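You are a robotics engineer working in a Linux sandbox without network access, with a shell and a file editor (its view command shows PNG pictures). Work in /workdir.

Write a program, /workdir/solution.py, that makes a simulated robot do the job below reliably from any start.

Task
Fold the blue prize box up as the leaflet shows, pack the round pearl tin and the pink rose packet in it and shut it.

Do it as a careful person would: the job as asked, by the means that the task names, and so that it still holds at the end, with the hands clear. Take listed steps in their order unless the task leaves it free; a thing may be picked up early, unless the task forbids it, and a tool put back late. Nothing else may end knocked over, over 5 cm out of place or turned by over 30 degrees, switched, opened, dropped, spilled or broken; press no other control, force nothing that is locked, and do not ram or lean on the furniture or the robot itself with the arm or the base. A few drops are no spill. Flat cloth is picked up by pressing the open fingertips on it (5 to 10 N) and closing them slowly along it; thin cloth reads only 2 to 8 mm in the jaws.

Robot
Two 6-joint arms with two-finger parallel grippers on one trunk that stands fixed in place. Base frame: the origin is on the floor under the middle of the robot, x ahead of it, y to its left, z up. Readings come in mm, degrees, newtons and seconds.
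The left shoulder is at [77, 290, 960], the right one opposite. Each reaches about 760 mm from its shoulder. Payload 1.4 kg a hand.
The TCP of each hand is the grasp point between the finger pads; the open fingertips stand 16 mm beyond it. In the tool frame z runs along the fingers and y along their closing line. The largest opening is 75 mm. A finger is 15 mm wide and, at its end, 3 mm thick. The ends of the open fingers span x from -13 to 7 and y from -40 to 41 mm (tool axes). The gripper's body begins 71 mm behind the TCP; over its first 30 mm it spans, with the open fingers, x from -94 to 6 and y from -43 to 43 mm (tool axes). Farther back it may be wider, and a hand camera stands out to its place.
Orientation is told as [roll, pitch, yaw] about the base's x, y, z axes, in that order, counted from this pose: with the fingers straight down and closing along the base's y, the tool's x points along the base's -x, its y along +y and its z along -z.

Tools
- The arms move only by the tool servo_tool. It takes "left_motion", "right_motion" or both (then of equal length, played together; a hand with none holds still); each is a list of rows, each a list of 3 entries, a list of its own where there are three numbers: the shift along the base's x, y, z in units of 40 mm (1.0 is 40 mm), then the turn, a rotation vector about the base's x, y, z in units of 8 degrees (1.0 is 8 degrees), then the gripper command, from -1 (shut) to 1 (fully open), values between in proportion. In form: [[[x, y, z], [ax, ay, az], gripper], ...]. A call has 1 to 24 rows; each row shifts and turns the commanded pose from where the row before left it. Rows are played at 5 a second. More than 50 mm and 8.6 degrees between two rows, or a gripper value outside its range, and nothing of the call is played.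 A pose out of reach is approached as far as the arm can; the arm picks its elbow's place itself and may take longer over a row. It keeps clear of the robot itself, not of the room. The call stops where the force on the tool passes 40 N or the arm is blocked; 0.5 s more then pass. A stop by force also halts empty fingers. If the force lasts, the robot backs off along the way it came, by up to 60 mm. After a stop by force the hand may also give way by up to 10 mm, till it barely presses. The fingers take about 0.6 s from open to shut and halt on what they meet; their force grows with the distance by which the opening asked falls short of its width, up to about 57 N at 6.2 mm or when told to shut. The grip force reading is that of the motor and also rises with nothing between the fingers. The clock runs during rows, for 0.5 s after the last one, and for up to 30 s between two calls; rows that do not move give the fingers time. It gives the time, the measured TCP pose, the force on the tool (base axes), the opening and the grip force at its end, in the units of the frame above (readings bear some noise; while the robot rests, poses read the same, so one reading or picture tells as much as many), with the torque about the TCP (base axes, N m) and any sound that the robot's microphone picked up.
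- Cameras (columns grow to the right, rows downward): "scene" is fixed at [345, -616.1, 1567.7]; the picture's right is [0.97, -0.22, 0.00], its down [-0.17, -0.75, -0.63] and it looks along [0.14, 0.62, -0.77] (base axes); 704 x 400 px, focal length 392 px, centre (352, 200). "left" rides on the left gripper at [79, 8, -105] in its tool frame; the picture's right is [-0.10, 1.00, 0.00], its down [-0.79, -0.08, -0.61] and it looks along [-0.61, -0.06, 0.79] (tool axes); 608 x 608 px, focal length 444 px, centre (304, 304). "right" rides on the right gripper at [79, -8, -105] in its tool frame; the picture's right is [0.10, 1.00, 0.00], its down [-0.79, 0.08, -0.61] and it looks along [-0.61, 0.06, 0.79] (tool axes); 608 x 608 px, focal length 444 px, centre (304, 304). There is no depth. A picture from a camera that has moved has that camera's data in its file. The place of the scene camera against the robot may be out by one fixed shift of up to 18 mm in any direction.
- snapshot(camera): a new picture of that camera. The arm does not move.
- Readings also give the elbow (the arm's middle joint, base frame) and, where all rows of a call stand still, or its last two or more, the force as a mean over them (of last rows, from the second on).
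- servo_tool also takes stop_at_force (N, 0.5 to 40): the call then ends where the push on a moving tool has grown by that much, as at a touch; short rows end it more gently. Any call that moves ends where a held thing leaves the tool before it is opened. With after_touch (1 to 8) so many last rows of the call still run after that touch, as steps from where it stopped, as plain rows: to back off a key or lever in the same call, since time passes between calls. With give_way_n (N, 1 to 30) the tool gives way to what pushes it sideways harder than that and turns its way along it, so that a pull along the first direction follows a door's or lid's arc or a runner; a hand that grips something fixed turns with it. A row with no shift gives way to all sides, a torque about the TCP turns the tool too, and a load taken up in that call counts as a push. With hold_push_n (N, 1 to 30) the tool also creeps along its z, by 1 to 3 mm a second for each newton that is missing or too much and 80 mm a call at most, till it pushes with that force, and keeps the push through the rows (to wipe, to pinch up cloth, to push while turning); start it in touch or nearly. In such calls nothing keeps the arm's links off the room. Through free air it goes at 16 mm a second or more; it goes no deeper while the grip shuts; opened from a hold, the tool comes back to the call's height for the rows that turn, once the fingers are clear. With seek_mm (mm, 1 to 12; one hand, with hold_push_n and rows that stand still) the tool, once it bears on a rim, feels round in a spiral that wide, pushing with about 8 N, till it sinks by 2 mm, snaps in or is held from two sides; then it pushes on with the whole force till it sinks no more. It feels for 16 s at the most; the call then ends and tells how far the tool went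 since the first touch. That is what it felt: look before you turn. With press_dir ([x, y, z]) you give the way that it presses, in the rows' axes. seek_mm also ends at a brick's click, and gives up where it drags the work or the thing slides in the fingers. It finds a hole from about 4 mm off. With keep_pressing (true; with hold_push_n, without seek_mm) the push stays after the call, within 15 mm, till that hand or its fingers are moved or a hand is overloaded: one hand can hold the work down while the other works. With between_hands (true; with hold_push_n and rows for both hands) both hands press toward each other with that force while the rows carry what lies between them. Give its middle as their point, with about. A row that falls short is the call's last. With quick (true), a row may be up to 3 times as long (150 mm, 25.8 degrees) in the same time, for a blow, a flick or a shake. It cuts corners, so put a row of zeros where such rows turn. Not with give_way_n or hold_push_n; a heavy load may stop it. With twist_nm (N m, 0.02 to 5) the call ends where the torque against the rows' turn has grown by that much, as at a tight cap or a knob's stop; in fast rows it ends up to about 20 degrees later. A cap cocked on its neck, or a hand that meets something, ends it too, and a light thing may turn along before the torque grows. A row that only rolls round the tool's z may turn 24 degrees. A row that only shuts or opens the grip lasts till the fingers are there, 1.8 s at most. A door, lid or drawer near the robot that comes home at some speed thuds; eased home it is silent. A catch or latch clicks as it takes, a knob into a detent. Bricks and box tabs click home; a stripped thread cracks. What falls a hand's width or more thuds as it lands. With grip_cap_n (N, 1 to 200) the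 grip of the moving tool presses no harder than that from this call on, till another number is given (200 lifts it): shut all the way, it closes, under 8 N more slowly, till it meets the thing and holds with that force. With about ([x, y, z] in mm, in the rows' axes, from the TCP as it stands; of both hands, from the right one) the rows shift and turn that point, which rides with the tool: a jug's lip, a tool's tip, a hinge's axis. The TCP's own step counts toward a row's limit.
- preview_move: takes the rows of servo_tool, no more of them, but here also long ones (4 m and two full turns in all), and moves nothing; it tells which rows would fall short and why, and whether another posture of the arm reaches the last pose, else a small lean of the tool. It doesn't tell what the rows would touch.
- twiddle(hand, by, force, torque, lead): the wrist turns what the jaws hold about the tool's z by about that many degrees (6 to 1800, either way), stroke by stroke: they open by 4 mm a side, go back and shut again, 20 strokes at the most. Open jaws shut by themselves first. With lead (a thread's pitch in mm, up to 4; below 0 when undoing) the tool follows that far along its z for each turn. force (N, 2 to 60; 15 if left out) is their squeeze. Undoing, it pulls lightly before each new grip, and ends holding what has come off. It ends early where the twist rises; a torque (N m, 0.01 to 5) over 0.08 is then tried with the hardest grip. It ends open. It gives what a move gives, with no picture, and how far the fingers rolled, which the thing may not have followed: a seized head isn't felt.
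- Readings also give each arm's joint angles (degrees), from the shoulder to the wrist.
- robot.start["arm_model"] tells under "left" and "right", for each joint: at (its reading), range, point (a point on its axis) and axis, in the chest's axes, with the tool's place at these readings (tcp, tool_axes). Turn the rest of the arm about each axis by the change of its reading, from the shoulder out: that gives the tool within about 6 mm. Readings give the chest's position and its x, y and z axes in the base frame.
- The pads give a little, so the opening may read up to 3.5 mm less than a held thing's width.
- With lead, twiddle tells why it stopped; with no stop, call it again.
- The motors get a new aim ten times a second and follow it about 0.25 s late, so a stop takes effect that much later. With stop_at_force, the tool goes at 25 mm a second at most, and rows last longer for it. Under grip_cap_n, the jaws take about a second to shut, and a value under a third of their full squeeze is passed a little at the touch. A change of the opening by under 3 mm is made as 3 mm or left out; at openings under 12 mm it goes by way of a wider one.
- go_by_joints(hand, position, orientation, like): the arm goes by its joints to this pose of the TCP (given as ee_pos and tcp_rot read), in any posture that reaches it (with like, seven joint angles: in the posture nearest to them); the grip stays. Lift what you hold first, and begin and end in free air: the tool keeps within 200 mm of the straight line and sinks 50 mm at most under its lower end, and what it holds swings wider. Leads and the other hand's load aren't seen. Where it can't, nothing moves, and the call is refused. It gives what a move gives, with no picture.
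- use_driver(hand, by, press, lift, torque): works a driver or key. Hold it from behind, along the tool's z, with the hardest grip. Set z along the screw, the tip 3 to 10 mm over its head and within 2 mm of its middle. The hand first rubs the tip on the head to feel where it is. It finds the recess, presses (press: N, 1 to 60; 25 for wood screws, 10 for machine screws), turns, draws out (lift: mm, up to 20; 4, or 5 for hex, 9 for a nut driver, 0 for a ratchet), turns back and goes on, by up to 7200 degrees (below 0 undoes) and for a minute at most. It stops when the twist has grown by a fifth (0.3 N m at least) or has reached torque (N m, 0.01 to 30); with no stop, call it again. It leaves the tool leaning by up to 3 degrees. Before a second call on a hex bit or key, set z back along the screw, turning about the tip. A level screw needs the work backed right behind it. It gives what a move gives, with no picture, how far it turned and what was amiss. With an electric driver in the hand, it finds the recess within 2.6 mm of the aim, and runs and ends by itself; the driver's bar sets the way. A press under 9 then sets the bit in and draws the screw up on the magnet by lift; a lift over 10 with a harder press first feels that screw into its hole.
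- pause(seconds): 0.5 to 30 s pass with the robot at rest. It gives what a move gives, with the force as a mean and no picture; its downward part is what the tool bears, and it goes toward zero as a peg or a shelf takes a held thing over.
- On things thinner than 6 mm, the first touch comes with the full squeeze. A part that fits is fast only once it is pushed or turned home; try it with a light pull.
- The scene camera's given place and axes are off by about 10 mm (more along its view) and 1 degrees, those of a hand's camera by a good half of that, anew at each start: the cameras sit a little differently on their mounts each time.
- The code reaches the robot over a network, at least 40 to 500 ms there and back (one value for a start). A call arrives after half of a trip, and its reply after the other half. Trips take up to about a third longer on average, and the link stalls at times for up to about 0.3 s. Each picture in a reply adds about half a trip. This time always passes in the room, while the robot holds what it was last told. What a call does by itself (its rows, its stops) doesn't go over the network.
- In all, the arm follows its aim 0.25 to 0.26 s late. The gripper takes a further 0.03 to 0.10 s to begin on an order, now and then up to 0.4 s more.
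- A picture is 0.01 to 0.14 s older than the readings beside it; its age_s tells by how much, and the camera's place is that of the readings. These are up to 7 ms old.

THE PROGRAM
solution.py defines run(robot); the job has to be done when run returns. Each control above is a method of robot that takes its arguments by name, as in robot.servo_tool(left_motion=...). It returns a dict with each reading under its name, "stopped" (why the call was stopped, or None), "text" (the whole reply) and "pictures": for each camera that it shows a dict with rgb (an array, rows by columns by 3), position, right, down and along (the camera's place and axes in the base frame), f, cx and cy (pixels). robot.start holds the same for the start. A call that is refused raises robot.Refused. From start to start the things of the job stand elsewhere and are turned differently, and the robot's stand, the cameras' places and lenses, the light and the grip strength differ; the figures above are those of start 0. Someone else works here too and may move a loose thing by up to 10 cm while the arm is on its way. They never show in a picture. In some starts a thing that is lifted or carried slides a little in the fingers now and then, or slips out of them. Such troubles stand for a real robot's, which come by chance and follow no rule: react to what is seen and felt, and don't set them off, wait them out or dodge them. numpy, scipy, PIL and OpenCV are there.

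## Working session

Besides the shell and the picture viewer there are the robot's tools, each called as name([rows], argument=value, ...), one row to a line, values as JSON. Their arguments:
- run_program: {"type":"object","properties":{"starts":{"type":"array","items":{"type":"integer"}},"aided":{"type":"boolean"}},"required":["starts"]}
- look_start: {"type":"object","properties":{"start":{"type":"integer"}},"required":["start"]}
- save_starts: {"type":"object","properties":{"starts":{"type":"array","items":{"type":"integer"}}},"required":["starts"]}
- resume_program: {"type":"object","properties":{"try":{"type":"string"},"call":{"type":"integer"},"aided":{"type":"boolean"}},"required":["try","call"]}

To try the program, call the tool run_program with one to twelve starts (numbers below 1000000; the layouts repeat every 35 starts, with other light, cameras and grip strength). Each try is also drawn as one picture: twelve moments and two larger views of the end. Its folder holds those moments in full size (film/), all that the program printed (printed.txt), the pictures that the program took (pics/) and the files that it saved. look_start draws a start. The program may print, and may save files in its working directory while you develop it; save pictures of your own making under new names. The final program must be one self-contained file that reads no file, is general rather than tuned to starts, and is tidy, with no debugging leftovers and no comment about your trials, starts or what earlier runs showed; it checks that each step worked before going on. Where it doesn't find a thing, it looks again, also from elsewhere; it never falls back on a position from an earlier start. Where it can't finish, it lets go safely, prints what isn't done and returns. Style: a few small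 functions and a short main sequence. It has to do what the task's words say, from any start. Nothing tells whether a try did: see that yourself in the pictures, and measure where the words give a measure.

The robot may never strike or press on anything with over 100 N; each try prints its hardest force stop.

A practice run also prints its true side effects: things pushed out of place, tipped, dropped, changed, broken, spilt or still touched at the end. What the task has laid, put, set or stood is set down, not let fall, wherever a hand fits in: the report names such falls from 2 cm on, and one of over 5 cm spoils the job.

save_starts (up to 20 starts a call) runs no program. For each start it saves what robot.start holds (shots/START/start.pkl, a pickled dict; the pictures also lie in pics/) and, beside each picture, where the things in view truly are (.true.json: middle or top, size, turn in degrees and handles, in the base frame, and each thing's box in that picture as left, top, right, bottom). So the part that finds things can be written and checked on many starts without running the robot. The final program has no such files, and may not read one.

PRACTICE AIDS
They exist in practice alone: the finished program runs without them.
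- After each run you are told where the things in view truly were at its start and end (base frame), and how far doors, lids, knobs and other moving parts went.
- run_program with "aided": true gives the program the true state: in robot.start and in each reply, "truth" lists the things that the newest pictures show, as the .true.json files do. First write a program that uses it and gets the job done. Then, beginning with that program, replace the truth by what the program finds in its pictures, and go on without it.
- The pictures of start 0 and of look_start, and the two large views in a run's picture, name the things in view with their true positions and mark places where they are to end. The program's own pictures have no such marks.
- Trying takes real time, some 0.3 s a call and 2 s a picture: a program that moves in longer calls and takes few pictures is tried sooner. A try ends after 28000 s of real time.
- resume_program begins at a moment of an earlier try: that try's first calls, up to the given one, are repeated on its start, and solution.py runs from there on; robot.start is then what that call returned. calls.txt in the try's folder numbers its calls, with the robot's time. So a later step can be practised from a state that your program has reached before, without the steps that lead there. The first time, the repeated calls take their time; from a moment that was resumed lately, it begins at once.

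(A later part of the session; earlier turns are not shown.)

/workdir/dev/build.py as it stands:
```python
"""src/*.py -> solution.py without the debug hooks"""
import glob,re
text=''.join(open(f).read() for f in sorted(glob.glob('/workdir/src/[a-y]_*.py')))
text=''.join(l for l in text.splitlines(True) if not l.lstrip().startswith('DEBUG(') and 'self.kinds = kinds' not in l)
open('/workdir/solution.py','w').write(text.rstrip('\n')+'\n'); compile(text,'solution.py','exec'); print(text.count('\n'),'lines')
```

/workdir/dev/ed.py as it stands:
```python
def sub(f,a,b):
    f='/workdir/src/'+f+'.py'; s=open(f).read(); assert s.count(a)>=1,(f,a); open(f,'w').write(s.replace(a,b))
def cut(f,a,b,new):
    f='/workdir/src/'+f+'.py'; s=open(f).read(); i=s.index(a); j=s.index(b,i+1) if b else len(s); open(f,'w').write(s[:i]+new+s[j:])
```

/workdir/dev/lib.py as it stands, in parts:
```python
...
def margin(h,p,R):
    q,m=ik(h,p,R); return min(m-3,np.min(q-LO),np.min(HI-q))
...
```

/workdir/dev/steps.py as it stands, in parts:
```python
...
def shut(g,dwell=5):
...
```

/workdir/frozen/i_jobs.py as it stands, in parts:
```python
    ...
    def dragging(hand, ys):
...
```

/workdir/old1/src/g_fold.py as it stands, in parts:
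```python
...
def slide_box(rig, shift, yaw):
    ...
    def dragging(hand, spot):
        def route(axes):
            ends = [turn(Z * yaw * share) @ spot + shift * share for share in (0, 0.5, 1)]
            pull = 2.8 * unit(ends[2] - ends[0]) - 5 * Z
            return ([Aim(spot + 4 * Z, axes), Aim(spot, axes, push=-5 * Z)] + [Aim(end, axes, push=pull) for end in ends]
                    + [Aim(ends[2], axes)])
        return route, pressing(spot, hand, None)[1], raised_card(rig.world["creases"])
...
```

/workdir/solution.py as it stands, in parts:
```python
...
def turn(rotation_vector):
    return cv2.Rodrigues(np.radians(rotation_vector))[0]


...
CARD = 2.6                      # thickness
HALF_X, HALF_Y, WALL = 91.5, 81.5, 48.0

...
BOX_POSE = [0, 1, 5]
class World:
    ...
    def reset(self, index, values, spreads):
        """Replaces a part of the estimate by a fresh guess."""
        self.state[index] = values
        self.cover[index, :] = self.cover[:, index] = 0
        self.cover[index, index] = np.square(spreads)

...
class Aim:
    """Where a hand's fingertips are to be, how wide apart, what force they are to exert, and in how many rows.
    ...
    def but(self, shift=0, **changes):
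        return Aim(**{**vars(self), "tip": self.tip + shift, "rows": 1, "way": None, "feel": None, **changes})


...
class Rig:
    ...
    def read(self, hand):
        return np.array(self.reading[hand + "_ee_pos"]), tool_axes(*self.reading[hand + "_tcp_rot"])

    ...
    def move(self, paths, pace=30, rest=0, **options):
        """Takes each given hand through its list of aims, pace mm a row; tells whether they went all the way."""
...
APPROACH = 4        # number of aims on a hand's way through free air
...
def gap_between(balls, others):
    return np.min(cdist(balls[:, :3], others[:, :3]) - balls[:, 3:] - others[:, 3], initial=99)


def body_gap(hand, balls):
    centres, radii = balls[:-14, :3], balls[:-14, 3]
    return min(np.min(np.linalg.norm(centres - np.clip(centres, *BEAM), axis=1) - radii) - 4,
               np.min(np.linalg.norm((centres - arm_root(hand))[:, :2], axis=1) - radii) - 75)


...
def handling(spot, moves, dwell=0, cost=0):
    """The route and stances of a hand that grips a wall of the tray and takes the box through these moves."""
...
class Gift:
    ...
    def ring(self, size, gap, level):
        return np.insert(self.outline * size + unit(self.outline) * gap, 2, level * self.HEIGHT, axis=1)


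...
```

```bash
cd /workdir; awk 'length>120 {print FILENAME":"FNR": "$0}' src/*.py | grep -v 'DEBUG(' | sed 's#src/##'; sed -n '/^def clamping/,$p' src/g_fold.py
```

```text
d_model.py:165:         self.reset(BOX_POSE, self.search(shots, box, self.state[BOX_POSE], reach, range(-48, 49, 12), 20)[0], (15, 15, 4))
e_rig.py:147:         """Why the robot would not take the hands through these aims, if they came nearer it and each other by a margin."""
f_plan.py:80:         spare = min(spare, body_gap(hand, balls), 2 * np.min(card.query(balls[:, :3], distance_upper_bound=90)[0] - balls[:, 3]),
f_plan.py:140:             if not any(path in refused for path in paths) and gap_between(left[::3], right[::3]) > gap < gap_between(left, right):
f_plan.py:166:     """Takes hands that move the box along their paths, pulling on until they have got there; tells whether they have."""
f_plan.py:186:             stage = {lead: [step.placed(*shifted).but(offset, push=step.push + extra * step.push.any(), rows=2 if again else step.rows)
f_plan.py:191:                 stage[hand] = [hold.but(push=bracing(hold, step), rows=1 if again else hold.rows) if way.any() or feel.any()
f_plan.py:212:     if not (rig.move({hand: path[:APPROACH] for hand, path in paths.items()}, pace=40, rest=1) and still_there(rig, paths)):
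g_fold.py:39:     """The route and stances of a hand that holds a side wall, which leans outwards. The fingers cross its top at the spot."""
g_fold.py:59:             hand, gap = turn(np.cross(Z, ahead) * back * progress) @ axes, opening * np.interp(progress, (0.7, 1), (1, 0.4))
g_fold.py:71:                 seat.but(push=seat.push + bearing, rows=4, feel=ahead)] + path[1:] + [end, end.but(20 * (Z - ahead), rows=2)]
g_fold.py:88:         return [path[0].but(-14 * path[0].way, push=0 * Z)] * 3 + path[1:] + [path[-1].but(25 * Z - 15 * fold_way, push=0 * Z)]
g_fold.py:102:         return [place, shut] + [lifted] * 3 + [shut.but(rows=4)] + [pressed] * 5 + [upright] * 3 + [upright.but(push=-Z / 2)] + regrip
g_fold.py:113:     """Aims that fold rim and inner wall down, ease that over the floor, pinch it home and drag its tabs into their slots."""
h_look.py:143:         points = np.concatenate([self.ring(area ** 0.5, 0, k % 3 != 1) for k, area in enumerate(np.linspace(1, 0.1, 18))])
i_jobs.py:11:     steps = [({crease: angle}, force, np.interp(angle, (25, 55, 90), (6.5, 4, 0)), 3) for angle, force in zip(angles, lifts)]
i_jobs.py:33:             return [Aim(spot + 4 * Z, axes), Aim(spot, axes, push=-5 * Z)] + [Aim(stop, axes, 0, pull, 2) for stop in stops]
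i_jobs.py:35:     return [{"left": dragging("left", (110, 30) if rig.world.angle("front") < 5 else [-20]), "right": dragging("right", (-230, -160))}]
i_jobs.py:48:         (0, 0, 0, 6, 3), (3, 1, 0.7, 6, 2), (8, 2, 1.1, 6, 2), (14, 3, 1.3, 6, 1), (22, 3, 1.3, 5.5, 2), (34, 4, 1.3, 5, 2),
i_jobs.py:99:         return handling((0, 78), [about(vec(90 * flip, 0, 1.3), Y * flip * angle) for angle in angles], 15, (51 - top) / 3)
i_jobs.py:116:     return [{"left": (*handling((HALF_X * flip, -10), moves, 15), raised_card(world["creases"], without=[end + " side"]))}
i_jobs.py:133:     steps += [(90, 22, 1.5, 0.3, 4), (90, 32, 1.6, 0.3, 4), (90, 32, 1.6, 0.3, 15), (75, 26, 0.5, 0, 4), (52, 18, 0, 0, 4)]
i_jobs.py:154:         return [stop.but(10 * Y, push=0 * Z)] + [stop] * 8 + [Aim((0, y, z), axes, 70, -push * Z, rows) for y, z, push, rows in (
j_pack.py:55:         low, shut = (Aim(start + Z * (np.abs(axes[2]) @ (4.5, half, 1)), axes, opening) for half, opening in ((39, 75), (25, 0)))
j_pack.py:60:         return [low.but(-55 * axes[:, 2]), low.but(8 * Z, rows=3), low.but(push=-Z, rows=3), shut.but(push=-Z, rows=6), *way,
j_pack.py:67:     aheads = [turn(Z * yaw) @ inward for yaw in (0, 40, -40, 80, -80)] if gift == "pearl tin" else [lengthwise, -lengthwise]
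j_pack.py:147:     spare = np.min([rig.table.room(spots, -20) - 20, working_zone(rig).query(spots)[0] - 35, cdist(spots, others)[:, 0] - 90], axis=0)
j_pack.py:149:     costs = np.linalg.norm(spots[:, :2] - pose[:2], axis=1) + 3 * np.maximum(reach - 480, 0) + 30 * np.maximum(radius - spare, 0)
k_main.py:8: TRAY = {"front": 89.5, "rim": 81, "inner": 98, "far side": 90, "near side": 90, "far front ear": 90, "near front ear": 90}
def clamping(spot, hand, push, lean=8):
    """The route and stances of a hand that holds a side wall, which leans outwards. The fingers cross its top at the spot."""
    def route(axes):
        place = Aim(vec(*spot, 20) - 26 * Y * axes[1, 2] / axes[2, 2], axes, 40)
        return [place, place.but(opening=0, rows=5), place.but(opening=0, push=push)]
    inward = -np.sign(spot[0])
    return route, stances(inward * X, [lean], vec(20, 10, 30, 40) * -inward * HANDS[hand], (90, -90))


def sweeping(arc, depth=None, opening=0, rising=1.5, backs=(16, 8, 0, 24), inset=11):
    """The route and stances of a finger that takes a panel by its edge along an arc.
    With no depth to get under it, an edge that lies on the table is lifted by friction alone, in one go."""
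    height, ahead = arc[0][0][2], unit((arc[0][2] - arc[0][1]) * (1, 1, 0))
    flat = depth is None and height < 5
    depth = np.clip(height - 3 * (not flat), 0, 11) if depth is None else depth
    clearance, bearing = height - depth, -3 * Z * flat

    def route(axes):
        path, back = [], max(np.degrees(np.arcsin(axes[:, 2] @ ahead)), 0)
        for edge, out, fold_way, push, rows in arc:
            progress = np.clip((1 + out @ ahead) * rising, 0, 1)
            hand, gap = turn(np.cross(Z, ahead) * back * progress) @ axes, opening * np.interp(progress, (0.7, 1), (1, 0.4))
            by_face = leaning_on(hand, edge, depth, ahead, gap)
            by_end = leaning_on(hand, edge - inset * out, 0, ahead, gap)
            if by_face @ ahead < by_end @ ahead:
                path.append(Aim(by_face, hand, gap, push, rows, fold_way))
            else:
                path.append(Aim(by_end, hand, gap, 1.3 * push, rows, fold_way))
        if flat:
            path[:-1] = [aim.but(rows=aim.rows) for aim in path[:-1]]
        seat, end = path[0], path[-1].but(-15 * fold_way, push=0 * Z, rows=3)
        run_up = (9 + 3 * np.clip(depth - 12, 0, 12) * (inset > 11)) * ahead
        return [seat.but(8 * Z - 1.2 * run_up, push=0 * Z), seat.but(-run_up, push=bearing, rows=3),
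                seat.but(push=seat.push + bearing, rows=4, feel=ahead)] + path[1:] + [end, end.but(20 * (Z - ahead), rows=2)]
    if opening:
        least = np.degrees(np.arcsin(np.clip((CARD + 3 - clearance) / opening, -0.2, 1)))
        return route, stances(ahead, least + (vec(1, 0, 3) if flat else vec(5, 0, 12)), SIDEWAYS, (90, -90))
    choices = stances(ahead, backs, SIDEWAYS, (90, -90)) + stances(ahead, np.subtract(backs, 9), SIDEWAYS, [0])
    overhangs = [np.max(finger_ribs(axes, ahead, 0)[1] @ ahead) for _, axes in choices]
    return route, [(cost + 20 * max(overhang + 0.1, 0) ** 2, axes)
                   for (cost, axes), overhang in zip(choices, overhangs) if overhang < 0.27]


def swinging(arc, hand):
    """The route and stances of a finger that swings an upright ear round by its top edge."""
    def route(axes):
        path = []
        for edge, out, fold_way, push, rows in arc:
            tip = leaning_on(axes, edge, 14, unit(fold_way * (1, 1, 0))) + out * (axes @ vec(7, 0, 14) @ out)
            path.append(Aim(tip, axes, 0, push, rows, fold_way))
        return [path[0].but(-14 * path[0].way, push=0 * Z)] * 3 + path[1:] + [path[-1].but(25 * Z - 15 * fold_way, push=0 * Z)]
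    return route, stances(-HANDS[hand] * Y, (15, 0, 30), (0, 15, -15), range(0, 360, 30))


def lifting(spot, hand, push):
    """The route and stances of a hand that lifts the box's front a little by a side wall, then holds it down.
    It leaves the wall free while the rim comes down beside it."""
    clamp, choices = clamping(spot, hand, push)

    def route(axes):
        place, shut, pressed = clamp(axes)
        lifted, inward = shut.placed(15 * Z, turn(2.7 * X)).but(rows=3), -np.sign(spot[0])
        upright = pressed.but(2 * inward * X, axes=turn(6 * inward * Y) @ axes)
        regrip = [upright.but(opening=opening, push=0 * Z) for opening in (20, 0, 0)] + [upright]
        return [place, shut] + [lifted] * 3 + [shut.but(rows=4)] + [pressed] * 5 + [upright] * 3 + [upright.but(push=-Z / 2)] + regrip
    return route, choices


def straddling(axes, y, z, opening, lean, *more):
    """An aim for a hand astride the front wall, given by its inner fingertip and its outward lean."""
    tilt, back = turn(-lean * X), np.degrees(np.arcsin(-axes[1, 2]))
    return Aim(vec(0, y, z) + tilt @ Y * opening / 2, tilt @ turn(back * X) @ axes, opening, *more)


def tucking_in(axes):
    """Aims that fold rim and inner wall down, ease that over the floor, pinch it home and drag its tabs into their slots."""
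    rim_down = 63, 46, 25, 30, (0, -2.5, -14)
    return [straddling(axes, *step) for step in (
        (63.5, 62, 28, 38, (0, -2.1, -10), 7, -Z), (*rim_down, 8, -Z), (*rim_down, 3), (*rim_down, 3),
        (46, 29, 38, 14, (0, -4, -7), 5, -Z), (58, 19, 27, -5, (0, -3, -1), 4, -Z), (75, 22, 7, 5, (0, -2, 1), 5),
        (75, 20, 7, -7, (0, 0, -6), 6, Y), (73.5, 18, 7, -3, (0, 8, -7), 3), (73.5, 14, 11, -2, (0, 8, -9), 1),
        (73.5, 14, 11, -2, (0, 8, -9), 4, Y), (73.5, 15, 11, 0, (0, 0, -1), 4))]


def rolling(arc):
    """The route and stances of a hand that raises the front wall and rolls the inner wall over it."""
    def route(axes):
        path = sweeping(arc, 17, 0, 0.3)[0](axes)[:-2]
        return path[:1] * 2 + path + [straddling(axes, *step) for step in (
            (83, 84, 42, 20, (0, -3.2, 0), 5, -Y), (67, 82, 42, 20, (0, -4.5, -2), 4, -Y),
            (56, 72, 46, 30, (0, -3, -4), 4, -unit(Y + Z)))] + tucking_in(axes)
    return route, stances(-Y, (30, 22), SIDEWAYS[:5], (90, -90))


def rolling_again(arc):
    """The same for a front wall that has sprung open, with its creases bent."""
    def route(axes):
        path = [straddling(axes, *spot[1:], 28, 38, np.linalg.norm(push) * vec(0, -1, -0.7), rows, -Y)
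                for spot, _, _, push, rows in arc]
        return [path[0].but(22 * Y)] * 10 + path + tucking_in(axes)[1:]
    return route, stances(-Y, [30], SIDEWAYS[:5], (90, -90))


def spanning(arc):
    """The route and stances of an open hand with one finger on the lid and the other behind the back wall."""
    def route(axes):
        path = []
        for spot, out, fold_way, push, rows in arc:
            lean = turn(X * min(42, np.degrees(np.arccos(np.clip((spot[1] + 84) / 77, 0, 1)))))
            path.append(Aim(spot - lean @ Y * 39.5 + 1.5 * Z * (out[1] > 0.8), lean @ axes, 75, push, rows, fold_way))
        return ([path[0].but(vec(0, -45, 8), push=0 * Z), path[0].but(-25 * Y, push=0 * Z, rows=3)] + path
                + [path[-1].but(10 * Z, push=0 * Z, rows=3)])
    return route, stances(Y, [0], SIDEWAYS[:3], (90, -90))


def fold_job(world, roles, stroke, panel, spot, steps, held, hold, flat="floor", holding=pressing):
    """A job in which one hand moves a spot on a panel's edge while the other holds down the panel named flat.
    A step gives the crease angles, the force along the fold, the force into the edge and its number of rows."""
    shapes, arc = [with_angles(world["creases"], step[0]) for step in steps], []
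    for angles, (_, lift, press, rows) in zip(shapes, steps):
        edge, out, fold_way = on_panel(angles, panel, spot, flat)
        arc.append((edge, out, fold_way, lift * fold_way - press * out, rows))
    moving = [name for name, row in zip(NAMES, CARRIED_BY - CARRIED_BY[NAMES.index(flat)])
              if np.any(row * np.ptp(shapes, axis=0))]
    gripped = [] if holding in (pressing, rocking) else ["far side" if held[0] > 0 else "near side"]
    against = -0.7 * np.mean([step[3] for step in arc], axis=0) * (1, 1, 0)
    return {roles[0]: (*stroke(arc), raised_card(shapes[0], flat, moving)),
            roles[1]: (*holding(held, roles[1], against - hold * Z),
                       np.concatenate([raised_card(angles, flat, gripped) for angles in shapes]))}


def about(point, rotation_vector):
    """The shift and turn that make up a turn about a point."""
    frame = turn(rotation_vector)
    return point - frame @ point, frame


def handling(spot, moves, dwell=0, cost=0):
    """The route and stances of a hand that grips a wall of the tray and takes the box through these moves."""
    def route(axes):
        place = Aim((*spot, 22), axes, 45)
        shut = place.but(opening=0, rows=5)
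        path = [place, shut] + [shut.placed(*move) for move in moves]
        path[len(path) // 2].rows += dwell
        return path
    choices = stances(-Y if abs(spot[0]) > 80 else X, (15, 5, -5, -15, 27, 35, 42), [0], (0, 180))
    return route, [(cost + extra, axes) for extra, axes in choices]
```

```bash
cd /workdir; cp solution.py old1/solution_before_wrap.py; cd dev; python - <<'EOF'
from ed import *
def wrap(f,line_start,before,indent):
    """breaks the line that contains line_start just before the text `before`"""
    p='/workdir/src/'+f+'.py'; L=open(p).read().split('\n'); ks=[k for k,l in enumerate(L) if line_start in l]; assert len(ks)==1,(f,line_start,ks)
    l=L[ks[0]]; i=l.rindex(before); L[ks[0]]=l[:i].rstrip()+'\n'+' '*(l.index(indent)+len(indent))+l[i:]; open(p,'w').write('\n'.join(L))
sub('b_box','HALF_X, HALF_Y, WALL = 91.5, 81.5, 48.0','HALF_X, HALF_Y = 91.5, 81.5     # of the floor')
wrap('d_model','self.reset(BOX_POSE, self.search','(15, 15, 4)','self.reset(')
sub('e_rig','Why the robot would not take the hands through these aims, if they came nearer it and each other by a margin.','Why the robot would refuse these paths, if the hands came nearer it and each other by a margin.')
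sub('f_plan','''body_gap(hand, balls), 2 * np.min(card.query''','''body_gap(hand, balls),
                    2 * np.min(card.query''')
sub('f_plan','''            if not any(path in refused for path in paths) and gap_between(left[::3], right[::3]) > gap < gap_between(left, right):''','''            if (not any(path in refused for path in paths)
                    and gap_between(left[::3], right[::3]) > gap < gap_between(left, right)):''')
sub('f_plan','Takes hands that move the box along their paths, pulling on until they have got there; tells whether they have.','Takes hands that move the box along their paths, pulling on till they are there; tells whether they are.')
wrap('f_plan','stage = {lead: [step.placed','rows=2 if again','.but(')
sub('f_plan','''rows=1 if again else hold.rows) if way.any() or feel.any()
                               else hold for''','''rows=1 if again else hold.rows)
                               if way.any() or feel.any() else hold for''')
wrap('f_plan','if not (rig.move({hand: path[:APPROACH]','and still_there','if not (')
sub('g_fold','which leans outwards. The fingers cross','which leans outwards.\n    The fingers cross')
sub('g_fold','''            hand, gap = turn(np.cross(Z, ahead) * back * progress) @ axes, opening * np.interp(progress, (0.7, 1), (1, 0.4))''','''            hand = turn(np.cross(Z, ahead) * back * progress) @ axes
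            gap = opening * np.interp(progress, (0.7, 1), (1, 0.4))''')
sub('g_fold','''feel=ahead)] + path[1:] + [end, end.but(20 * (Z - ahead), rows=2)]''','''feel=ahead), *path[1:],
                end, end.but(20 * (Z - ahead), rows=2)]''')
sub('g_fold','''        return [path[0].but(-14 * path[0].way, push=0 * Z)] * 3 + path[1:] + [path[-1].but(25 * Z - 15 * fold_way, push=0 * Z)]''','''        return ([path[0].but(-14 * path[0].way, push=0 * Z)] * 3 + path[1:]
                + [path[-1].but(25 * Z - 15 * fold_way, push=0 * Z)])''')
sub('g_fold','''        return [place, shut] + [lifted] * 3 + [shut.but(rows=4)] + [pressed] * 5 + [upright] * 3 + [upright.but(push=-Z / 2)] + regrip''','''        return ([place, shut] + [lifted] * 3 + [shut.but(rows=4)] + [pressed] * 5 + [upright] * 3
                + [upright.but(push=-Z / 2)] + regrip)''')
sub('g_fold','ease that over the floor, pinch it home and drag','ease that over the floor,\n    pinch it home and drag')
wrap('h_look','points = np.concatenate([self.ring(area','for k, area','np.concatenate([')
wrap('i_jobs','steps = [({crease: angle}, force','for angle, force','steps = [')
sub('i_jobs','''            return [Aim(spot + 4 * Z, axes), Aim(spot, axes, push=-5 * Z)] + [Aim(stop, axes, 0, pull, 2) for stop in stops]''','''            return ([Aim(spot + 4 * Z, axes), Aim(spot, axes, push=-5 * Z)]
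                    + [Aim(stop, axes, 0, pull, 2) for stop in stops])''')
wrap('i_jobs','return [{"left": dragging("left"','"right": dragging','return [{')
wrap('i_jobs','return handling((0, 78), [about','15, (51 - top)','handling(')
wrap('i_jobs','return [{"left": (*handling((HALF_X * flip, -10)','raised_card','"left": (')
wrap('i_jobs','steps += [(90, 22, 1.5','(75, 26','steps += [')
sub('i_jobs','''        return [stop.but(10 * Y, push=0 * Z)] + [stop] * 8 + [Aim((0, y, z), axes, 70, -push * Z, rows) for y, z, push, rows in (
            (108, 40, 0, 1), (108, 86, 0, 1), (85, 78, 0.1, 4), (68, 72, 0.1, 5), (70, 61, 0.1, 1), (72, 58, 0.1, 1),
            (100, 60, 0, 1))]
''','''        tuck = [Aim((0, y, z), axes, 70, -push * Z, rows) for y, z, push, rows in (
            (108, 40, 0, 1), (108, 86, 0, 1), (85, 78, 0.1, 4), (68, 72, 0.1, 5), (70, 61, 0.1, 1), (72, 58, 0.1, 1),
            (100, 60, 0, 1))]
        return [stop.but(10 * Y, push=0 * Z)] + [stop] * 8 + tuck
''')
wrap('j_pack','low, shut = (Aim(start','for half, opening','shut = (')
sub('j_pack','''low.but(push=-Z, rows=3), shut.but(push=-Z, rows=6), *way,
                down.but(7 * Z), down, free, free.but(55 * Z), above''','''low.but(push=-Z, rows=3),
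                shut.but(push=-Z, rows=6), *way, down.but(7 * Z),
                down, free, free.but(55 * Z), above''')
sub('j_pack','''    aheads = [turn(Z * yaw) @ inward for yaw in (0, 40, -40, 80, -80)] if gift == "pearl tin" else [lengthwise, -lengthwise]''','''    aheads = ([turn(Z * yaw) @ inward for yaw in (0, 40, -40, 80, -80)] if gift == "pearl tin"
              else [lengthwise, -lengthwise])''')
wrap('j_pack','spare = np.min([rig.table.room','cdist(spots, others)','np.min([')
sub('j_pack','''    costs = np.linalg.norm(spots[:, :2] - pose[:2], axis=1) + 3 * np.maximum(reach - 480, 0) + 30 * np.maximum(radius - spare, 0)''','''    costs = (np.linalg.norm(spots[:, :2] - pose[:2], axis=1) + 3 * np.maximum(reach - 480, 0)
             + 30 * np.maximum(radius - spare, 0))''')
wrap('k_main','TRAY = {"front"','"far side"','TRAY = {')
EOF
cd ..; grep -A4 -B2 '(0, 0, 0, 6, 3), (3, 1, 0.7' src/i_jobs.py; python dev/build.py; python - <<'EOF'
import ast,difflib
a,b=(ast.unparse(ast.parse(open(f).read())).split('\n') for f in ('/workdir/old1/solution_before_wrap.py','/workdir/solution.py'))
for l in difflib.unified_diff(a,b,n=0,lineterm=''):
    if l[0]=='+': print(l[:260])
EOF
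awk 'length>120 {print FNR}' solution.py
```

```text
    bent = world.angle(other)
    steps = [({side: angle, other: bent + give}, *rest) for angle, give, *rest in (
        (0, 0, 0, 6, 3), (3, 1, 0.7, 6, 2), (8, 2, 1.1, 6, 2), (14, 3, 1.3, 6, 1), (22, 3, 1.3, 5.5, 2), (34, 4, 1.3, 5, 2),
        (46, 4, 1.4, 4.5, 2), (46, 4, 1.4, 4.5, 7), (30, 3, 0.8, 4, 3), (15, 1, 0.4, 3, 3))]
    return [fold_job(world, roles, partial(sweeping, opening=opening), other,
                     (-139.4 * flip, 30 * HANDS[roles[0]]), steps, (105 * flip, 15 * HANDS[roles[1]]), 12, side)
            for roles, opening in product(ROLES, (0, 75) if bent > 8 else [75])]
1851 lines
+++ 
+HALF_X, HALF_Y = (91.5, 81.5)
+        """Why the robot would refuse these paths, if the hands came nearer it and each other by a margin."""
+    """Takes hands that move the box along their paths, pulling on till they are there; tells whether they are."""
+    """The route and stances of a hand that holds a side wall, which leans outwards.
+    The fingers cross its top at the spot."""
+            hand = turn(np.cross(Z, ahead) * back * progress) @ axes
+            gap = opening * np.interp(progress, (0.7, 1), (1, 0.4))
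+        return [seat.but(8 * Z - 1.2 * run_up, push=0 * Z), seat.but(-run_up, push=bearing, rows=3), seat.but(push=seat.push + bearing, rows=4, feel=ahead), *path[1:], end, end.but(20 * (Z - ahead), rows=2)]
+    """Aims that fold rim and inner wall down, ease that over the floor,
+    pinch it home and drag its tabs into their slots."""
+        tuck = [Aim((0, y, z), axes, 70, -push * Z, rows) for y, z, push, rows in ((108, 40, 0, 1), (108, 86, 0, 1), (85, 78, 0.1, 4), (68, 72, 0.1, 5), (70, 61, 0.1, 1), (72, 58, 0.1, 1), (100, 60, 0, 1))]
+        return [stop.but(10 * Y, push=0 * Z)] + [stop] * 8 + tuck
1400
```

```bash
cd /workdir/dev; python - <<'EOF'
from ed import *
sub('i_jobs','''(22, 3, 1.3, 5.5, 2), (34, 4, 1.3, 5, 2),
        (46,''','''(22, 3, 1.3, 5.5, 2),
        (34, 4, 1.3, 5, 2), (46,''')
EOF
cd ..; python dev/build.py; awk 'length>120' solution.py | wc -l; grep -c DEBUG solution.py; cp solution.py old1/solution_107.py; cp -r src old1/src_107; md5sum solution.py
```

```text
1851 lines
0
0
293cca44f125c18b32b53a2668673728  solution.py
```

run_program(starts=[125,126,127,128,129,130,131,132,133,134,135,136], aided=false)

```text
start 125: the program ran to its end; ended at 837 s after 475 calls; force stops 0; side effects: none; picture: runs/107_start125/film.png
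truly, at the start (base frame, mm): blue prize box middle [339.0, -128.0, 751.0], turned 4.0 degrees; round pearl tin middle [480.0, 308.0, 760.0], turned -167.0 degrees; blue prize box inside top [339.0, -127.0, 753.0], turned 4.0 degrees; pink rose packet middle [369.0, -413.0, 760.0], turned 138.0 degrees; blue prize box front wall middle [347.0, -234.0, 751.0], turned to -0.0 degrees (shut 90.0, open 0.0); blue prize box wall top middle [348.0, -261.0, 751.0], turned to -0.0 degrees (shut 90.0, open 0.0); blue prize box inner wall middle [350.0, -288.0, 751.0], turned to 0.0 degrees (shut 90.0, open 0.0); blue prize box right front ear middle [462.0, -228.0, 751.0], turned to -0.0 degrees (shut 90.0, open 0.0); blue prize box left front ear middle [231.0, -243.0, 751.0], turned to -0.0 degrees (shut 90.0, open 0.0); blue prize box right side middle [455.0, -120.0, 751.0], turned to 0.0 degrees (shut 90.0, open 0.0); blue prize box left side middle [224.0, -136.0, 751.0], turned to 0.0 degrees (shut 90.0, open 0.0); blue prize box back wall middle [332.0, -23.0, 751.0], turned to -0.0 degrees (shut 90.0, open 0.0); blue prize box right back ear middle [447.0, -15.0, 751.0], turned to 0.0 degrees (shut 90.0, open 0.0); box leaflet middle [665.0, -144.0, 883.0], turned -95.0 degrees; blue prize box left back ear middle [217.0, -31.0, 751.0], turned to 0.0 degrees (shut 90.0, open 0.0); blue prize box lid flap middle [319.0, 173.0, 751.0], turned to 0.0 degrees (shut 90.0, open 0.0)
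truly, at the end (base frame, mm): blue prize box middle [395.0, -87.0, 751.0], turned -1.0 degrees; blue prize box wall top middle [393.0, -166.0, 800.0], turned to 80.9 degrees (shut 90.0, open 0.0); blue prize box front wall middle [393.0, -169.0, 776.0], turned to 89.5 degrees (shut 90.0, open 0.0); blue prize box inner wall middle [394.0, -162.0, 777.0], turned to 98.2 degrees (shut 90.0, open 0.0); blue prize box lid middle [395.0, -80.0, 796.0], turned to 94.9 degrees (shut 90.0, open 0.0); blue prize box left side middle [304.0, -85.0, 776.0], turned to 89.6 degrees (shut 90.0, open 0.0); blue prize box left lid wing middle [309.0, -81.0, 778.0], turned to 91.2 degrees (shut 90.0, open 0.0); blue prize box right side middle [487.0, -89.0, 776.0], turned to 89.7 degrees (shut 90.0, open 0.0); blue prize box back wall middle [397.0, -5.0, 776.0], turned to 87.6 degrees (shut 90.0, open 0.0); box leaflet middle [665.0, -144.0, 883.0], turned -95.0 degrees; cotton craft rag middle [528.0, -722.0, 951.0], its own corners [[642.0, -612.0, 951.0], [424.0, -606.0, 951.0], [418.0, -826.0, 951.0], [635.0, -832.0, 951.0]], 100% lying open
truly, parts that move: blue prize box front wall turns from 90 (shut) to 0 (open) degrees: -0 at the start, -0 to 90.7 on the way, 89.5 at the end; blue prize box wall top turns from 90 (shut) to 0 (open) degrees: -0 at the start, -0 to 97.6 on the way, 80.9 at the end; blue prize box inner wall turns from 90 (shut) to 0 (open) degrees: 0 at the start, 0 to 109.6 on the way, 98.2 at the end; blue prize box right front ear turns from 90 (shut) to 0 (open) degrees: -0 at the start, -8.5 to 148.4 on the way, 89.6 at the end; blue prize box left front ear turns from 90 (shut) to 0 (open) degrees: -0 at the start, -15.8 to 149.7 on the way, 89.6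 at the end; blue prize box right side turns from 90 (shut) to 0 (open) degrees: 0 at the start, 0 to 138.7 on the way, 89.7 at the end; blue prize box left side turns from 90 (shut) to 0 (open) degrees: 0 at the start, -0.1 to 142 on the way, 89.6 at the end; blue prize box back wall turns from 90 (shut) to 0 (open) degrees: -0 at the start, -1.3 to 90.5 on the way, 87.6 at the end

start 126: the program ran to its end; ended at 944 s after 444 calls; force stops 0; side effects: none; picture: runs/107_start126/film.png
truly, at the start (base frame, mm): blue prize box middle [385.0, 18.0, 751.0], turned 178.0 degrees; round pearl tin middle [346.0, 346.0, 760.0], turned 72.0 degrees; blue prize box inside top [384.0, 16.0, 753.0], turned 178.0 degrees; pink rose packet middle [316.0, -407.0, 760.0], turned 105.0 degrees; blue prize box right front ear middle [273.0, 130.0, 751.0], turned to -0.0 degrees (shut 90.0, open 0.0); blue prize box front wall middle [389.0, 123.0, 751.0], turned to -0.0 degrees (shut 90.0, open 0.0); blue prize box wall top middle [390.0, 151.0, 751.0], turned to -0.0 degrees (shut 90.0, open 0.0); blue prize box right side middle [269.0, 22.0, 751.0], turned to 0.0 degrees (shut 90.0, open 0.0); blue prize box inner wall middle [391.0, 178.0, 751.0], turned to 0.0 degrees (shut 90.0, open 0.0); blue prize box right back ear middle [265.0, -83.0, 751.0], turned to 0.0 degrees (shut 90.0, open 0.0); blue prize box right lid wing middle [271.0, -187.0, 751.0], turned to 0.0 degrees (shut 90.0, open 0.0); blue prize box back wall middle [380.0, -88.0, 751.0], turned to -0.0 degrees (shut 90.0, open 0.0); blue prize box lid middle [376.0, -188.0, 751.0], turned to 0.0 degrees (shut 90.0, open 0.0); blue prize box left front ear middle [504.0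, 120.0, 751.0], turned to -0.0 degrees (shut 90.0, open 0.0); blue prize box lid flap middle [372.0, -284.0, 751.0], turned to 0.0 degrees (shut 90.0, open 0.0); blue prize box left side middle [500.0, 13.0, 751.0], turned to 0.0 degrees (shut 90.0, open 0.0)
truly, at the end (base frame, mm): blue prize box middle [371.0, 79.0, 751.0], turned 180.0 degrees; blue prize box wall top middle [372.0, 157.0, 800.0], turned to 79.5 degrees (shut 90.0, open 0.0); blue prize box front wall middle [372.0, 160.0, 776.0], turned to 89.5 degrees (shut 90.0, open 0.0); blue prize box inner wall middle [372.0, 153.0, 777.0], turned to 99.5 degrees (shut 90.0, open 0.0); blue prize box lid middle [371.0, 72.0, 797.0], turned to 94.1 degrees (shut 90.0, open 0.0); blue prize box right lid wing middle [285.0, 75.0, 779.0], turned to 94.2 degrees (shut 90.0, open 0.0); blue prize box right side middle [279.0, 79.0, 776.0], turned to 89.6 degrees (shut 90.0, open 0.0); blue prize box left lid wing middle [455.0, 74.0, 779.0], turned to 98.2 degrees (shut 90.0, open 0.0); blue prize box left side middle [463.0, 78.0, 776.0], turned to 89.5 degrees (shut 90.0, open 0.0); blue prize box back wall middle [370.0, -4.0, 776.0], turned to 87.5 degrees (shut 90.0, open 0.0); box leaflet middle [647.0, 31.0, 883.0], turned -100.0 degrees; cotton craft rag middle [578.0, -672.0, 951.0], its own corners [[692.0, -562.0, 951.0], [474.0, -556.0, 951.0], [468.0, -776.0, 951.0], [685.0, -782.0, 951.0]], 100% lying open
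truly, parts that move: blue prize box right front ear turns from 90 (shut) to 0 (open) degrees: -0 at the start, -12.5 to 153.2 on the way, 89.6 at the end; blue prize box front wall turns from 90 (shut) to 0 (open) degrees: -0 at the start, -0 to 90.8 on the way, 89.5 at the end; blue prize box wall top turns from 90 (shut) to 0 (open) degrees: -0 at the start, -0 to 97.9 on the way, 79.5 at the end; blue prize box right side turns from 90 (shut) to 0 (open) degrees: 0 at the start, -0.1 to 140.5 on the way, 89.6 at the end; blue prize box inner wall turns from 90 (shut) to 0 (open) degrees: 0 at the start, 0 to 100.9 on the way, 99.5 at the end; blue prize box right back ear turns from 90 (shut) to 0 (open) degrees: 0 at the start, -12.4 to 160.7 on the way, 89.4 at the end; blue prize box right lid wing turns from 90 (shut) to 0 (open) degrees: 0 at the start, 0 to 160 on the way, 94.2 at the end; blue prize box back wall turns from 90 (shut) to 0 (open) degrees: -0 at the start, -1.5 to 90.6 on the way, 87.5 at the end

start 127: the program ran to its end; ended at 902 s after 466 calls; force stops 0; side effects: none; picture: runs/107_start127/film.png
truly, at the start (base frame, mm): blue prize box middle [464.0, 49.0, 751.0], turned -172.0 degrees; round pearl tin middle [453.0, 352.0, 760.0], turned -33.0 degrees; blue prize box inside top [465.0, 47.0, 753.0], turned -172.0 degrees; pink rose packet middle [585.0, -325.0, 760.0], turned -4.0 degrees; blue prize box right front ear middle [335.0, 140.0, 751.0], turned to -0.0 degrees (shut 90.0, open 0.0); blue prize box right side middle [350.0, 33.0, 751.0], turned to 0.0 degrees (shut 90.0, open 0.0); blue prize box front wall middle [450.0, 154.0, 751.0], turned to -0.0 degrees (shut 90.0, open 0.0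); blue prize box right lid wing middle [388.0, -173.0, 751.0], turned to 0.0 degrees (shut 90.0, open 0.0); blue prize box right back ear middle [364.0, -71.0, 751.0], turned to 0.0 degrees (shut 90.0, open 0.0); blue prize box wall top middle [446.0, 181.0, 751.0], turned to -0.0 degrees (shut 90.0, open 0.0); blue prize box inner wall middle [442.0, 208.0, 751.0], turned to 0.0 degrees (shut 90.0, open 0.0); blue prize box lid middle [492.0, -155.0, 751.0], turned to 0.0 degrees (shut 90.0, open 0.0); blue prize box back wall middle [479.0, -56.0, 751.0], turned to -0.0 degrees (shut 90.0, open 0.0); blue prize box lid flap middle [506.0, -250.0, 751.0], turned to 0.0 degrees (shut 90.0, open 0.0); blue prize box left front ear middle [564.0, 171.0, 751.0], turned to -0.0 degrees (shut 90.0, open 0.0); blue prize box left side middle [579.0, 65.0, 751.0], turned to 0.0 degrees (shut 90.0, open 0.0)
truly, at the end (base frame, mm): blue prize box middle [403.0, 81.0, 751.0], turned 178.0 degrees; blue prize box wall top middle [405.0, 160.0, 800.0], turned to 80.8 degrees (shut 90.0, open 0.0); blue prize box front wall middle [405.0, 163.0, 776.0], turned to 89.5 degrees (shut 90.0, open 0.0); blue prize box inner wall middle [405.0, 156.0, 777.0], turned to 98.2 degrees (shut 90.0, open 0.0); blue prize box lid middle [402.0, 74.0, 797.0], turned to 94.3 degrees (shut 90.0, open 0.0); blue prize box right side middle [311.0, 84.0, 776.0], turned to 89.8 degrees (shut 90.0, open 0.0); blue prize box right lid wing middle [317.0, 80.0, 778.0], turned to 95.7 degrees (shut 90.0, open 0.0); blue prize box left side middle [494.0, 78.0, 776.0], turned to 89.5 degrees (shut 90.0, open 0.0); blue prize box back wall middle [400.0, -1.0, 776.0], turned to 87.5 degrees (shut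 90.0, open 0.0); cotton craft rag middle [578.0, -672.0, 951.0], its own corners [[692.0, -562.0, 951.0], [474.0, -556.0, 951.0], [468.0, -776.0, 951.0], [685.0, -782.0, 951.0]], 100% lying open
truly, parts that move: blue prize box right front ear turns from 90 (shut) to 0 (open) degrees: -0 at the start, -10 to 152 on the way, 89.6 at the end; blue prize box right side turns from 90 (shut) to 0 (open) degrees: 0 at the start, 0 to 139.3 on the way, 89.8 at the end; blue prize box front wall turns from 90 (shut) to 0 (open) degrees: -0 at the start, -0 to 90.8 on the way, 89.5 at the end; blue prize box right lid wing turns from 90 (shut) to 0 (open) degrees: 0 at the start, 0 to 163.1 on the way, 95.7 at the end; blue prize box right back ear turns from 90 (shut) to 0 (open) degrees: 0 at the start, -9.9 to 151.7 on the way, 89.4 at the end; blue prize box wall top turns from 90 (shut) to 0 (open) degrees: -0 at the start, -0 to 97.6 on the way, 80.8 at the end; blue prize box inner wall turns from 90 (shut) to 0 (open) degrees: 0 at the start, 0 to 104.6 on the way, 98.2 at the end; blue prize box lid turns from 90 (shut) to 0 (open) degrees: 0 at the start, -0.8 to 94.3 on the way, 94.3 at the end

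start 128: the program ran to its end; ended at 858 s after 429 calls; force stops 0; side effects: none; picture: runs/107_start128/film.png
truly, at the start (base frame, mm): blue prize box middle [359.0, 52.0, 751.0], turned -173.0 degrees; round pearl tin middle [469.0, 332.0, 760.0], turned 55.0 degrees; blue prize box inside top [360.0, 50.0, 753.0], turned -173.0 degrees; pink rose packet middle [343.0, -403.0, 760.0], turned 167.0 degrees; blue prize box lid flap middle [398.0, -248.0, 751.0], turned to 0.0 degrees (shut 90.0, open 0.0); blue prize box inner wall middle [339.0, 211.0, 751.0], turned to 0.0 degrees (shut 90.0, open 0.0); blue prize box right lid wing middle [281.0, -169.0, 751.0], turned to 0.0 degrees (shut 90.0, open 0.0); blue prize box wall top middle [342.0, 184.0, 751.0], turned to -0.0 degrees (shut 90.0, open 0.0); cotton craft rag middle [528.0, -722.0, 951.0], its own corners [[642.0, -612.0, 951.0], [424.0, -606.0, 951.0], [418.0, -826.0, 951.0], [635.0, -832.0, 951.0]], 100% lying open; blue prize box lid middle [386.0, -153.0, 751.0], turned to 0.0 degrees (shut 90.0, open 0.0); blue prize box front wall middle [346.0, 157.0, 751.0], turned to -0.0 degrees (shut 90.0, open 0.0); blue prize box right front ear middle [231.0, 144.0, 751.0], turned to -0.0 degrees (shut 90.0, open 0.0); blue prize box left front ear middle [460.0, 173.0, 751.0], turned to -0.0 degrees (shut 90.0, open 0.0); blue prize box left lid wing middle [491.0, -142.0, 751.0], turned to 0.0 degrees (shut 90.0, open 0.0)
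truly, at the end (base frame, mm): blue prize box middle [392.0, 87.0, 751.0], turned -180.0 degrees; blue prize box wall top middle [392.0, 165.0, 800.0], turned to 79.8 degrees (shut 90.0, open 0.0); blue prize box front wall middle [392.0, 169.0, 776.0], turned to 89.5 degrees (shut 90.0, open 0.0); blue prize box inner wall middle [392.0, 162.0, 777.0], turned to 99.2 degrees (shut 90.0, open 0.0); blue prize box lid middle [392.0, 80.0, 797.0], turned to 94.2 degrees (shut 90.0, open 0.0); blue prize box right side middle [300.0, 87.0, 776.0], turned to 89.5 degrees (shut 90.0, open 0.0); blue prize box right lid wing middle [308.0, 82.0, 779.0], turned to 99.1 degrees (shut 90.0, open 0.0); blue prize box left side middle [483.0, 87.0, 776.0], turned to 89.5 degrees (shut 90.0, open 0.0); blue prize box back wall middle [392.0, 4.0, 776.0], turned to 87.6 degrees (shut 90.0, open 0.0); box leaflet middle [677.0, -14.0, 883.0], turned -93.0 degrees
truly, parts that move: blue prize box lid flap turns from 90 (shut) to 0 (open) degrees: 0 at the start, 0 to 125.1 on the way, 85.5 at the end; blue prize box inner wall turns from 90 (shut) to 0 (open) degrees: 0 at the start, 0 to 103.3 on the way, 99.2 at the end; blue prize box right lid wing turns from 90 (shut) to 0 (open) degrees: 0 at the start, 0 to 168.5 on the way, 99.1 at the end; blue prize box wall top turns from 90 (shut) to 0 (open) degrees: -0 at the start, -0 to 98.1 on the way, 79.8 at the end; blue prize box lid turns from 90 (shut) to 0 (open) degrees: 0 at the start, -1 to 94.2 on the way, 94.2 at the end; blue prize box front wall turns from 90 (shut) to 0 (open) degrees: -0 at the start, -0 to 90.8 on the way, 89.5 at the end; blue prize box right front ear turns from 90 (shut) to 0 (open) degrees: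 -0 at the start, -16.5 to 148.9 on the way, 89.6 at the end; blue prize box left front ear turns from 90 (shut) to 0 (open) degrees: -0 at the start, -13.2 to 148 on the way, 89.6 at the end

start 129: the program ran to its end; ended at 1057 s after 490 calls; force stops 0; side effects: none; picture: runs/107_start129/film.png
truly, at the start (base frame, mm): blue prize box middle [355.0, -84.0, 751.0], turned -5.0 degrees; round pearl tin middle [452.0, 384.0, 760.0], turned 136.0 degrees; blue prize box inside top [355.0, -82.0, 753.0], turned -5.0 degrees; pink rose packet middle [451.0, -356.0, 760.0], turned -157.0 degrees; blue prize box left lid wing middle [267.0, 133.0, 751.0], turned to 0.0 degrees (shut 90.0, open 0.0); blue prize box lid middle [372.0, 121.0, 751.0], turned to 0.0 degrees (shut 90.0, open 0.0); blue prize box back wall middle [364.0, 21.0, 751.0], turned to -0.0 degrees (shut 90.0, open 0.0); blue prize box left back ear middle [248.0, 30.0, 751.0], turned to 0.0 degrees (shut 90.0, open 0.0); blue prize box lid flap middle [379.0, 217.0, 751.0], turned to 0.0 degrees (shut 90.0, open 0.0); blue prize box right lid wing middle [477.0, 116.0, 751.0], turned to 0.0 degrees (shut 90.0, open 0.0); blue prize box right back ear middle [479.0, 11.0, 751.0], turned to 0.0 degrees (shut 90.0, open 0.0); blue prize box left side middle [240.0, -75.0, 751.0], turned to -0.0 degrees (shut 90.0, open 0.0); blue prize box right side middle [470.0, -93.0, 751.0], turned to 0.0 degrees (shut 90.0, open 0.0); blue prize box front wall middle [346.0, -190.0, 751.0], turned to -0.0 degrees (shut 90.0, open 0.0); blue prize box left front ear middle [231.0, -182.0, 751.0], turned to -0.0 degrees (shut 90.0, open 0.0); blue prize box inner wall middle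 [342.0, -244.0, 751.0], turned to 0.0 degrees (shut 90.0, open 0.0)
truly, at the end (base frame, mm): blue prize box middle [395.0, -76.0, 751.0], turned 1.0 degrees; blue prize box wall top middle [396.0, -155.0, 800.0], turned to 81.9 degrees (shut 90.0, open 0.0); blue prize box front wall middle [396.0, -158.0, 776.0], turned to 89.5 degrees (shut 90.0, open 0.0); blue prize box inner wall middle [396.0, -151.0, 777.0], turned to 97.2 degrees (shut 90.0, open 0.0); blue prize box lid middle [395.0, -69.0, 796.0], turned to 94.7 degrees (shut 90.0, open 0.0); blue prize box left side middle [303.0, -77.0, 776.0], turned to 89.9 degrees (shut 90.0, open 0.0); blue prize box left lid wing middle [310.0, -73.0, 778.0], turned to 94.9 degrees (shut 90.0, open 0.0); blue prize box right side middle [487.0, -75.0, 776.0], turned to 89.6 degrees (shut 90.0, open 0.0); blue prize box back wall middle [394.0, 6.0, 776.0], turned to 87.6 degrees (shut 90.0, open 0.0); cotton craft rag middle [578.0, -672.0, 951.0], its own corners [[692.0, -562.0, 951.0], [474.0, -556.0, 951.0], [468.0, -776.0, 951.0], [685.0, -782.0, 951.0]], 100% lying open
truly, parts that move: blue prize box left lid wing turns from 90 (shut) to 0 (open) degrees: 0 at the start, 0 to 161.8 on the way, 94.9 at the end; blue prize box lid turns from 90 (shut) to 0 (open) degrees: 0 at the start, -0.9 to 94.7 on the way, 94.7 at the end; blue prize box back wall turns from 90 (shut) to 0 (open) degrees: -0 at the start, -1.2 to 90.5 on the way, 87.6 at the end; blue prize box left back ear turns from 90 (shut) to 0 (open) degrees: 0 at the start, -10.4 to 151.6 on the way, 89.4 at the end; blue prize box lid flap turns from 90 (shut) to 0 (open) degrees: 0 at the start, 0 to 117.3 on the way, 85.1 at the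 end; blue prize box right lid wing turns from 90 (shut) to 0 (open) degrees: 0 at the start, 0 to 168.1 on the way, 98.6 at the end; blue prize box right back ear turns from 90 (shut) to 0 (open) degrees: 0 at the start, -13 to 148.8 on the way, 85 at the end; blue prize box left side turns from 90 (shut) to 0 (open) degrees: -0 at the start, -0.1 to 139.6 on the way, 89.9 at the end

start 130: the program ran to its end; ended at 739 s after 408 calls; force stops 0; side effects: none; picture: runs/107_start130/film.png
truly, at the start (base frame, mm): blue prize box middle [498.0, 20.0, 751.0], turned 178.0 degrees; round pearl tin middle [503.0, 288.0, 760.0], turned -126.0 degrees; blue prize box inside top [498.0, 18.0, 753.0], turned 178.0 degrees; pink rose packet middle [545.0, -378.0, 760.0], turned 153.0 degrees; blue prize box lid flap middle [486.0, -282.0, 751.0], turned to 0.0 degrees (shut 90.0, open 0.0); blue prize box right lid wing middle [384.0, -185.0, 751.0], turned to 0.0 degrees (shut 90.0, open 0.0); blue prize box right front ear middle [387.0, 132.0, 751.0], turned to -0.0 degrees (shut 90.0, open 0.0); blue prize box inner wall middle [505.0, 180.0, 751.0], turned to 0.0 degrees (shut 90.0, open 0.0); blue prize box lid middle [490.0, -186.0, 751.0], turned to 0.0 degrees (shut 90.0, open 0.0); blue prize box wall top middle [504.0, 153.0, 751.0], turned to -0.0 degrees (shut 90.0, open 0.0); cotton craft rag middle [628.0, -722.0, 951.0], its own corners [[742.0, -612.0, 951.0], [524.0, -606.0, 951.0], [518.0, -826.0, 951.0], [735.0, -832.0, 951.0]], 100% lying open
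truly, at the end (base frame, mm): blue prize box middle [397.0, 85.0, 751.0], turned -180.0 degrees; blue prize box wall top middle [397.0, 164.0, 800.0], turned to 80.9 degrees (shut 90.0, open 0.0); blue prize box front wall middle [397.0, 167.0, 776.0], turned to 89.5 degrees (shut 90.0, open 0.0); blue prize box inner wall middle [397.0, 160.0, 777.0], turned to 98.1 degrees (shut 90.0, open 0.0); blue prize box lid flap middle [397.0, 156.0, 780.0], turned to 87.1 degrees (shut 90.0, open 0.0); blue prize box lid middle [397.0, 78.0, 800.0], turned to 92.5 degrees (shut 90.0, open 0.0); blue prize box right lid wing middle [311.0, 81.0, 781.0], turned to 93.3 degrees (shut 90.0, open 0.0); blue prize box right side middle [305.0, 85.0, 776.0], turned to 89.2 degrees (shut 90.0, open 0.0); blue prize box left side middle [489.0, 86.0, 776.0], turned to 89.2 degrees (shut 90.0, open 0.0); blue prize box back wall middle [398.0, 3.0, 776.0], turned to 87.4 degrees (shut 90.0, open 0.0)
truly, parts that move: blue prize box lid flap turns from 90 (shut) to 0 (open) degrees: 0 at the start, 0 to 121 on the way, 87.1 at the end; blue prize box right lid wing turns from 90 (shut) to 0 (open) degrees: 0 at the start, 0 to 159.8 on the way, 93.3 at the end; blue prize box right front ear turns from 90 (shut) to 0 (open) degrees: -0 at the start, -16 to 146 on the way, 89.6 at the end; blue prize box inner wall turns from 90 (shut) to 0 (open) degrees: 0 at the start, 0 to 100.8 on the way, 98.1 at the end; blue prize box lid turns from 90 (shut) to 0 (open) degrees: 0 at the start, -0.6 to 92.5 on the way, 92.5 at the end; blue prize box wall top turns from 90 (shut) to 0 (open) degrees: -0 at the start, -0 to 97.9 on the way, 80.9 at the end; blue prize box right back ear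 turns from 90 (shut) to 0 (open) degrees: 0 at the start, -16 to 146.5 on the way, 89.5 at the end; blue prize box front wall turns from 90 (shut) to 0 (open) degrees: -0 at the start, -0 to 90.7 on the way, 89.5 at the end

start 131: the program ran to its end; ended at 861 s after 451 calls; force stops 0; side effects: none; picture: runs/107_start131/film.png
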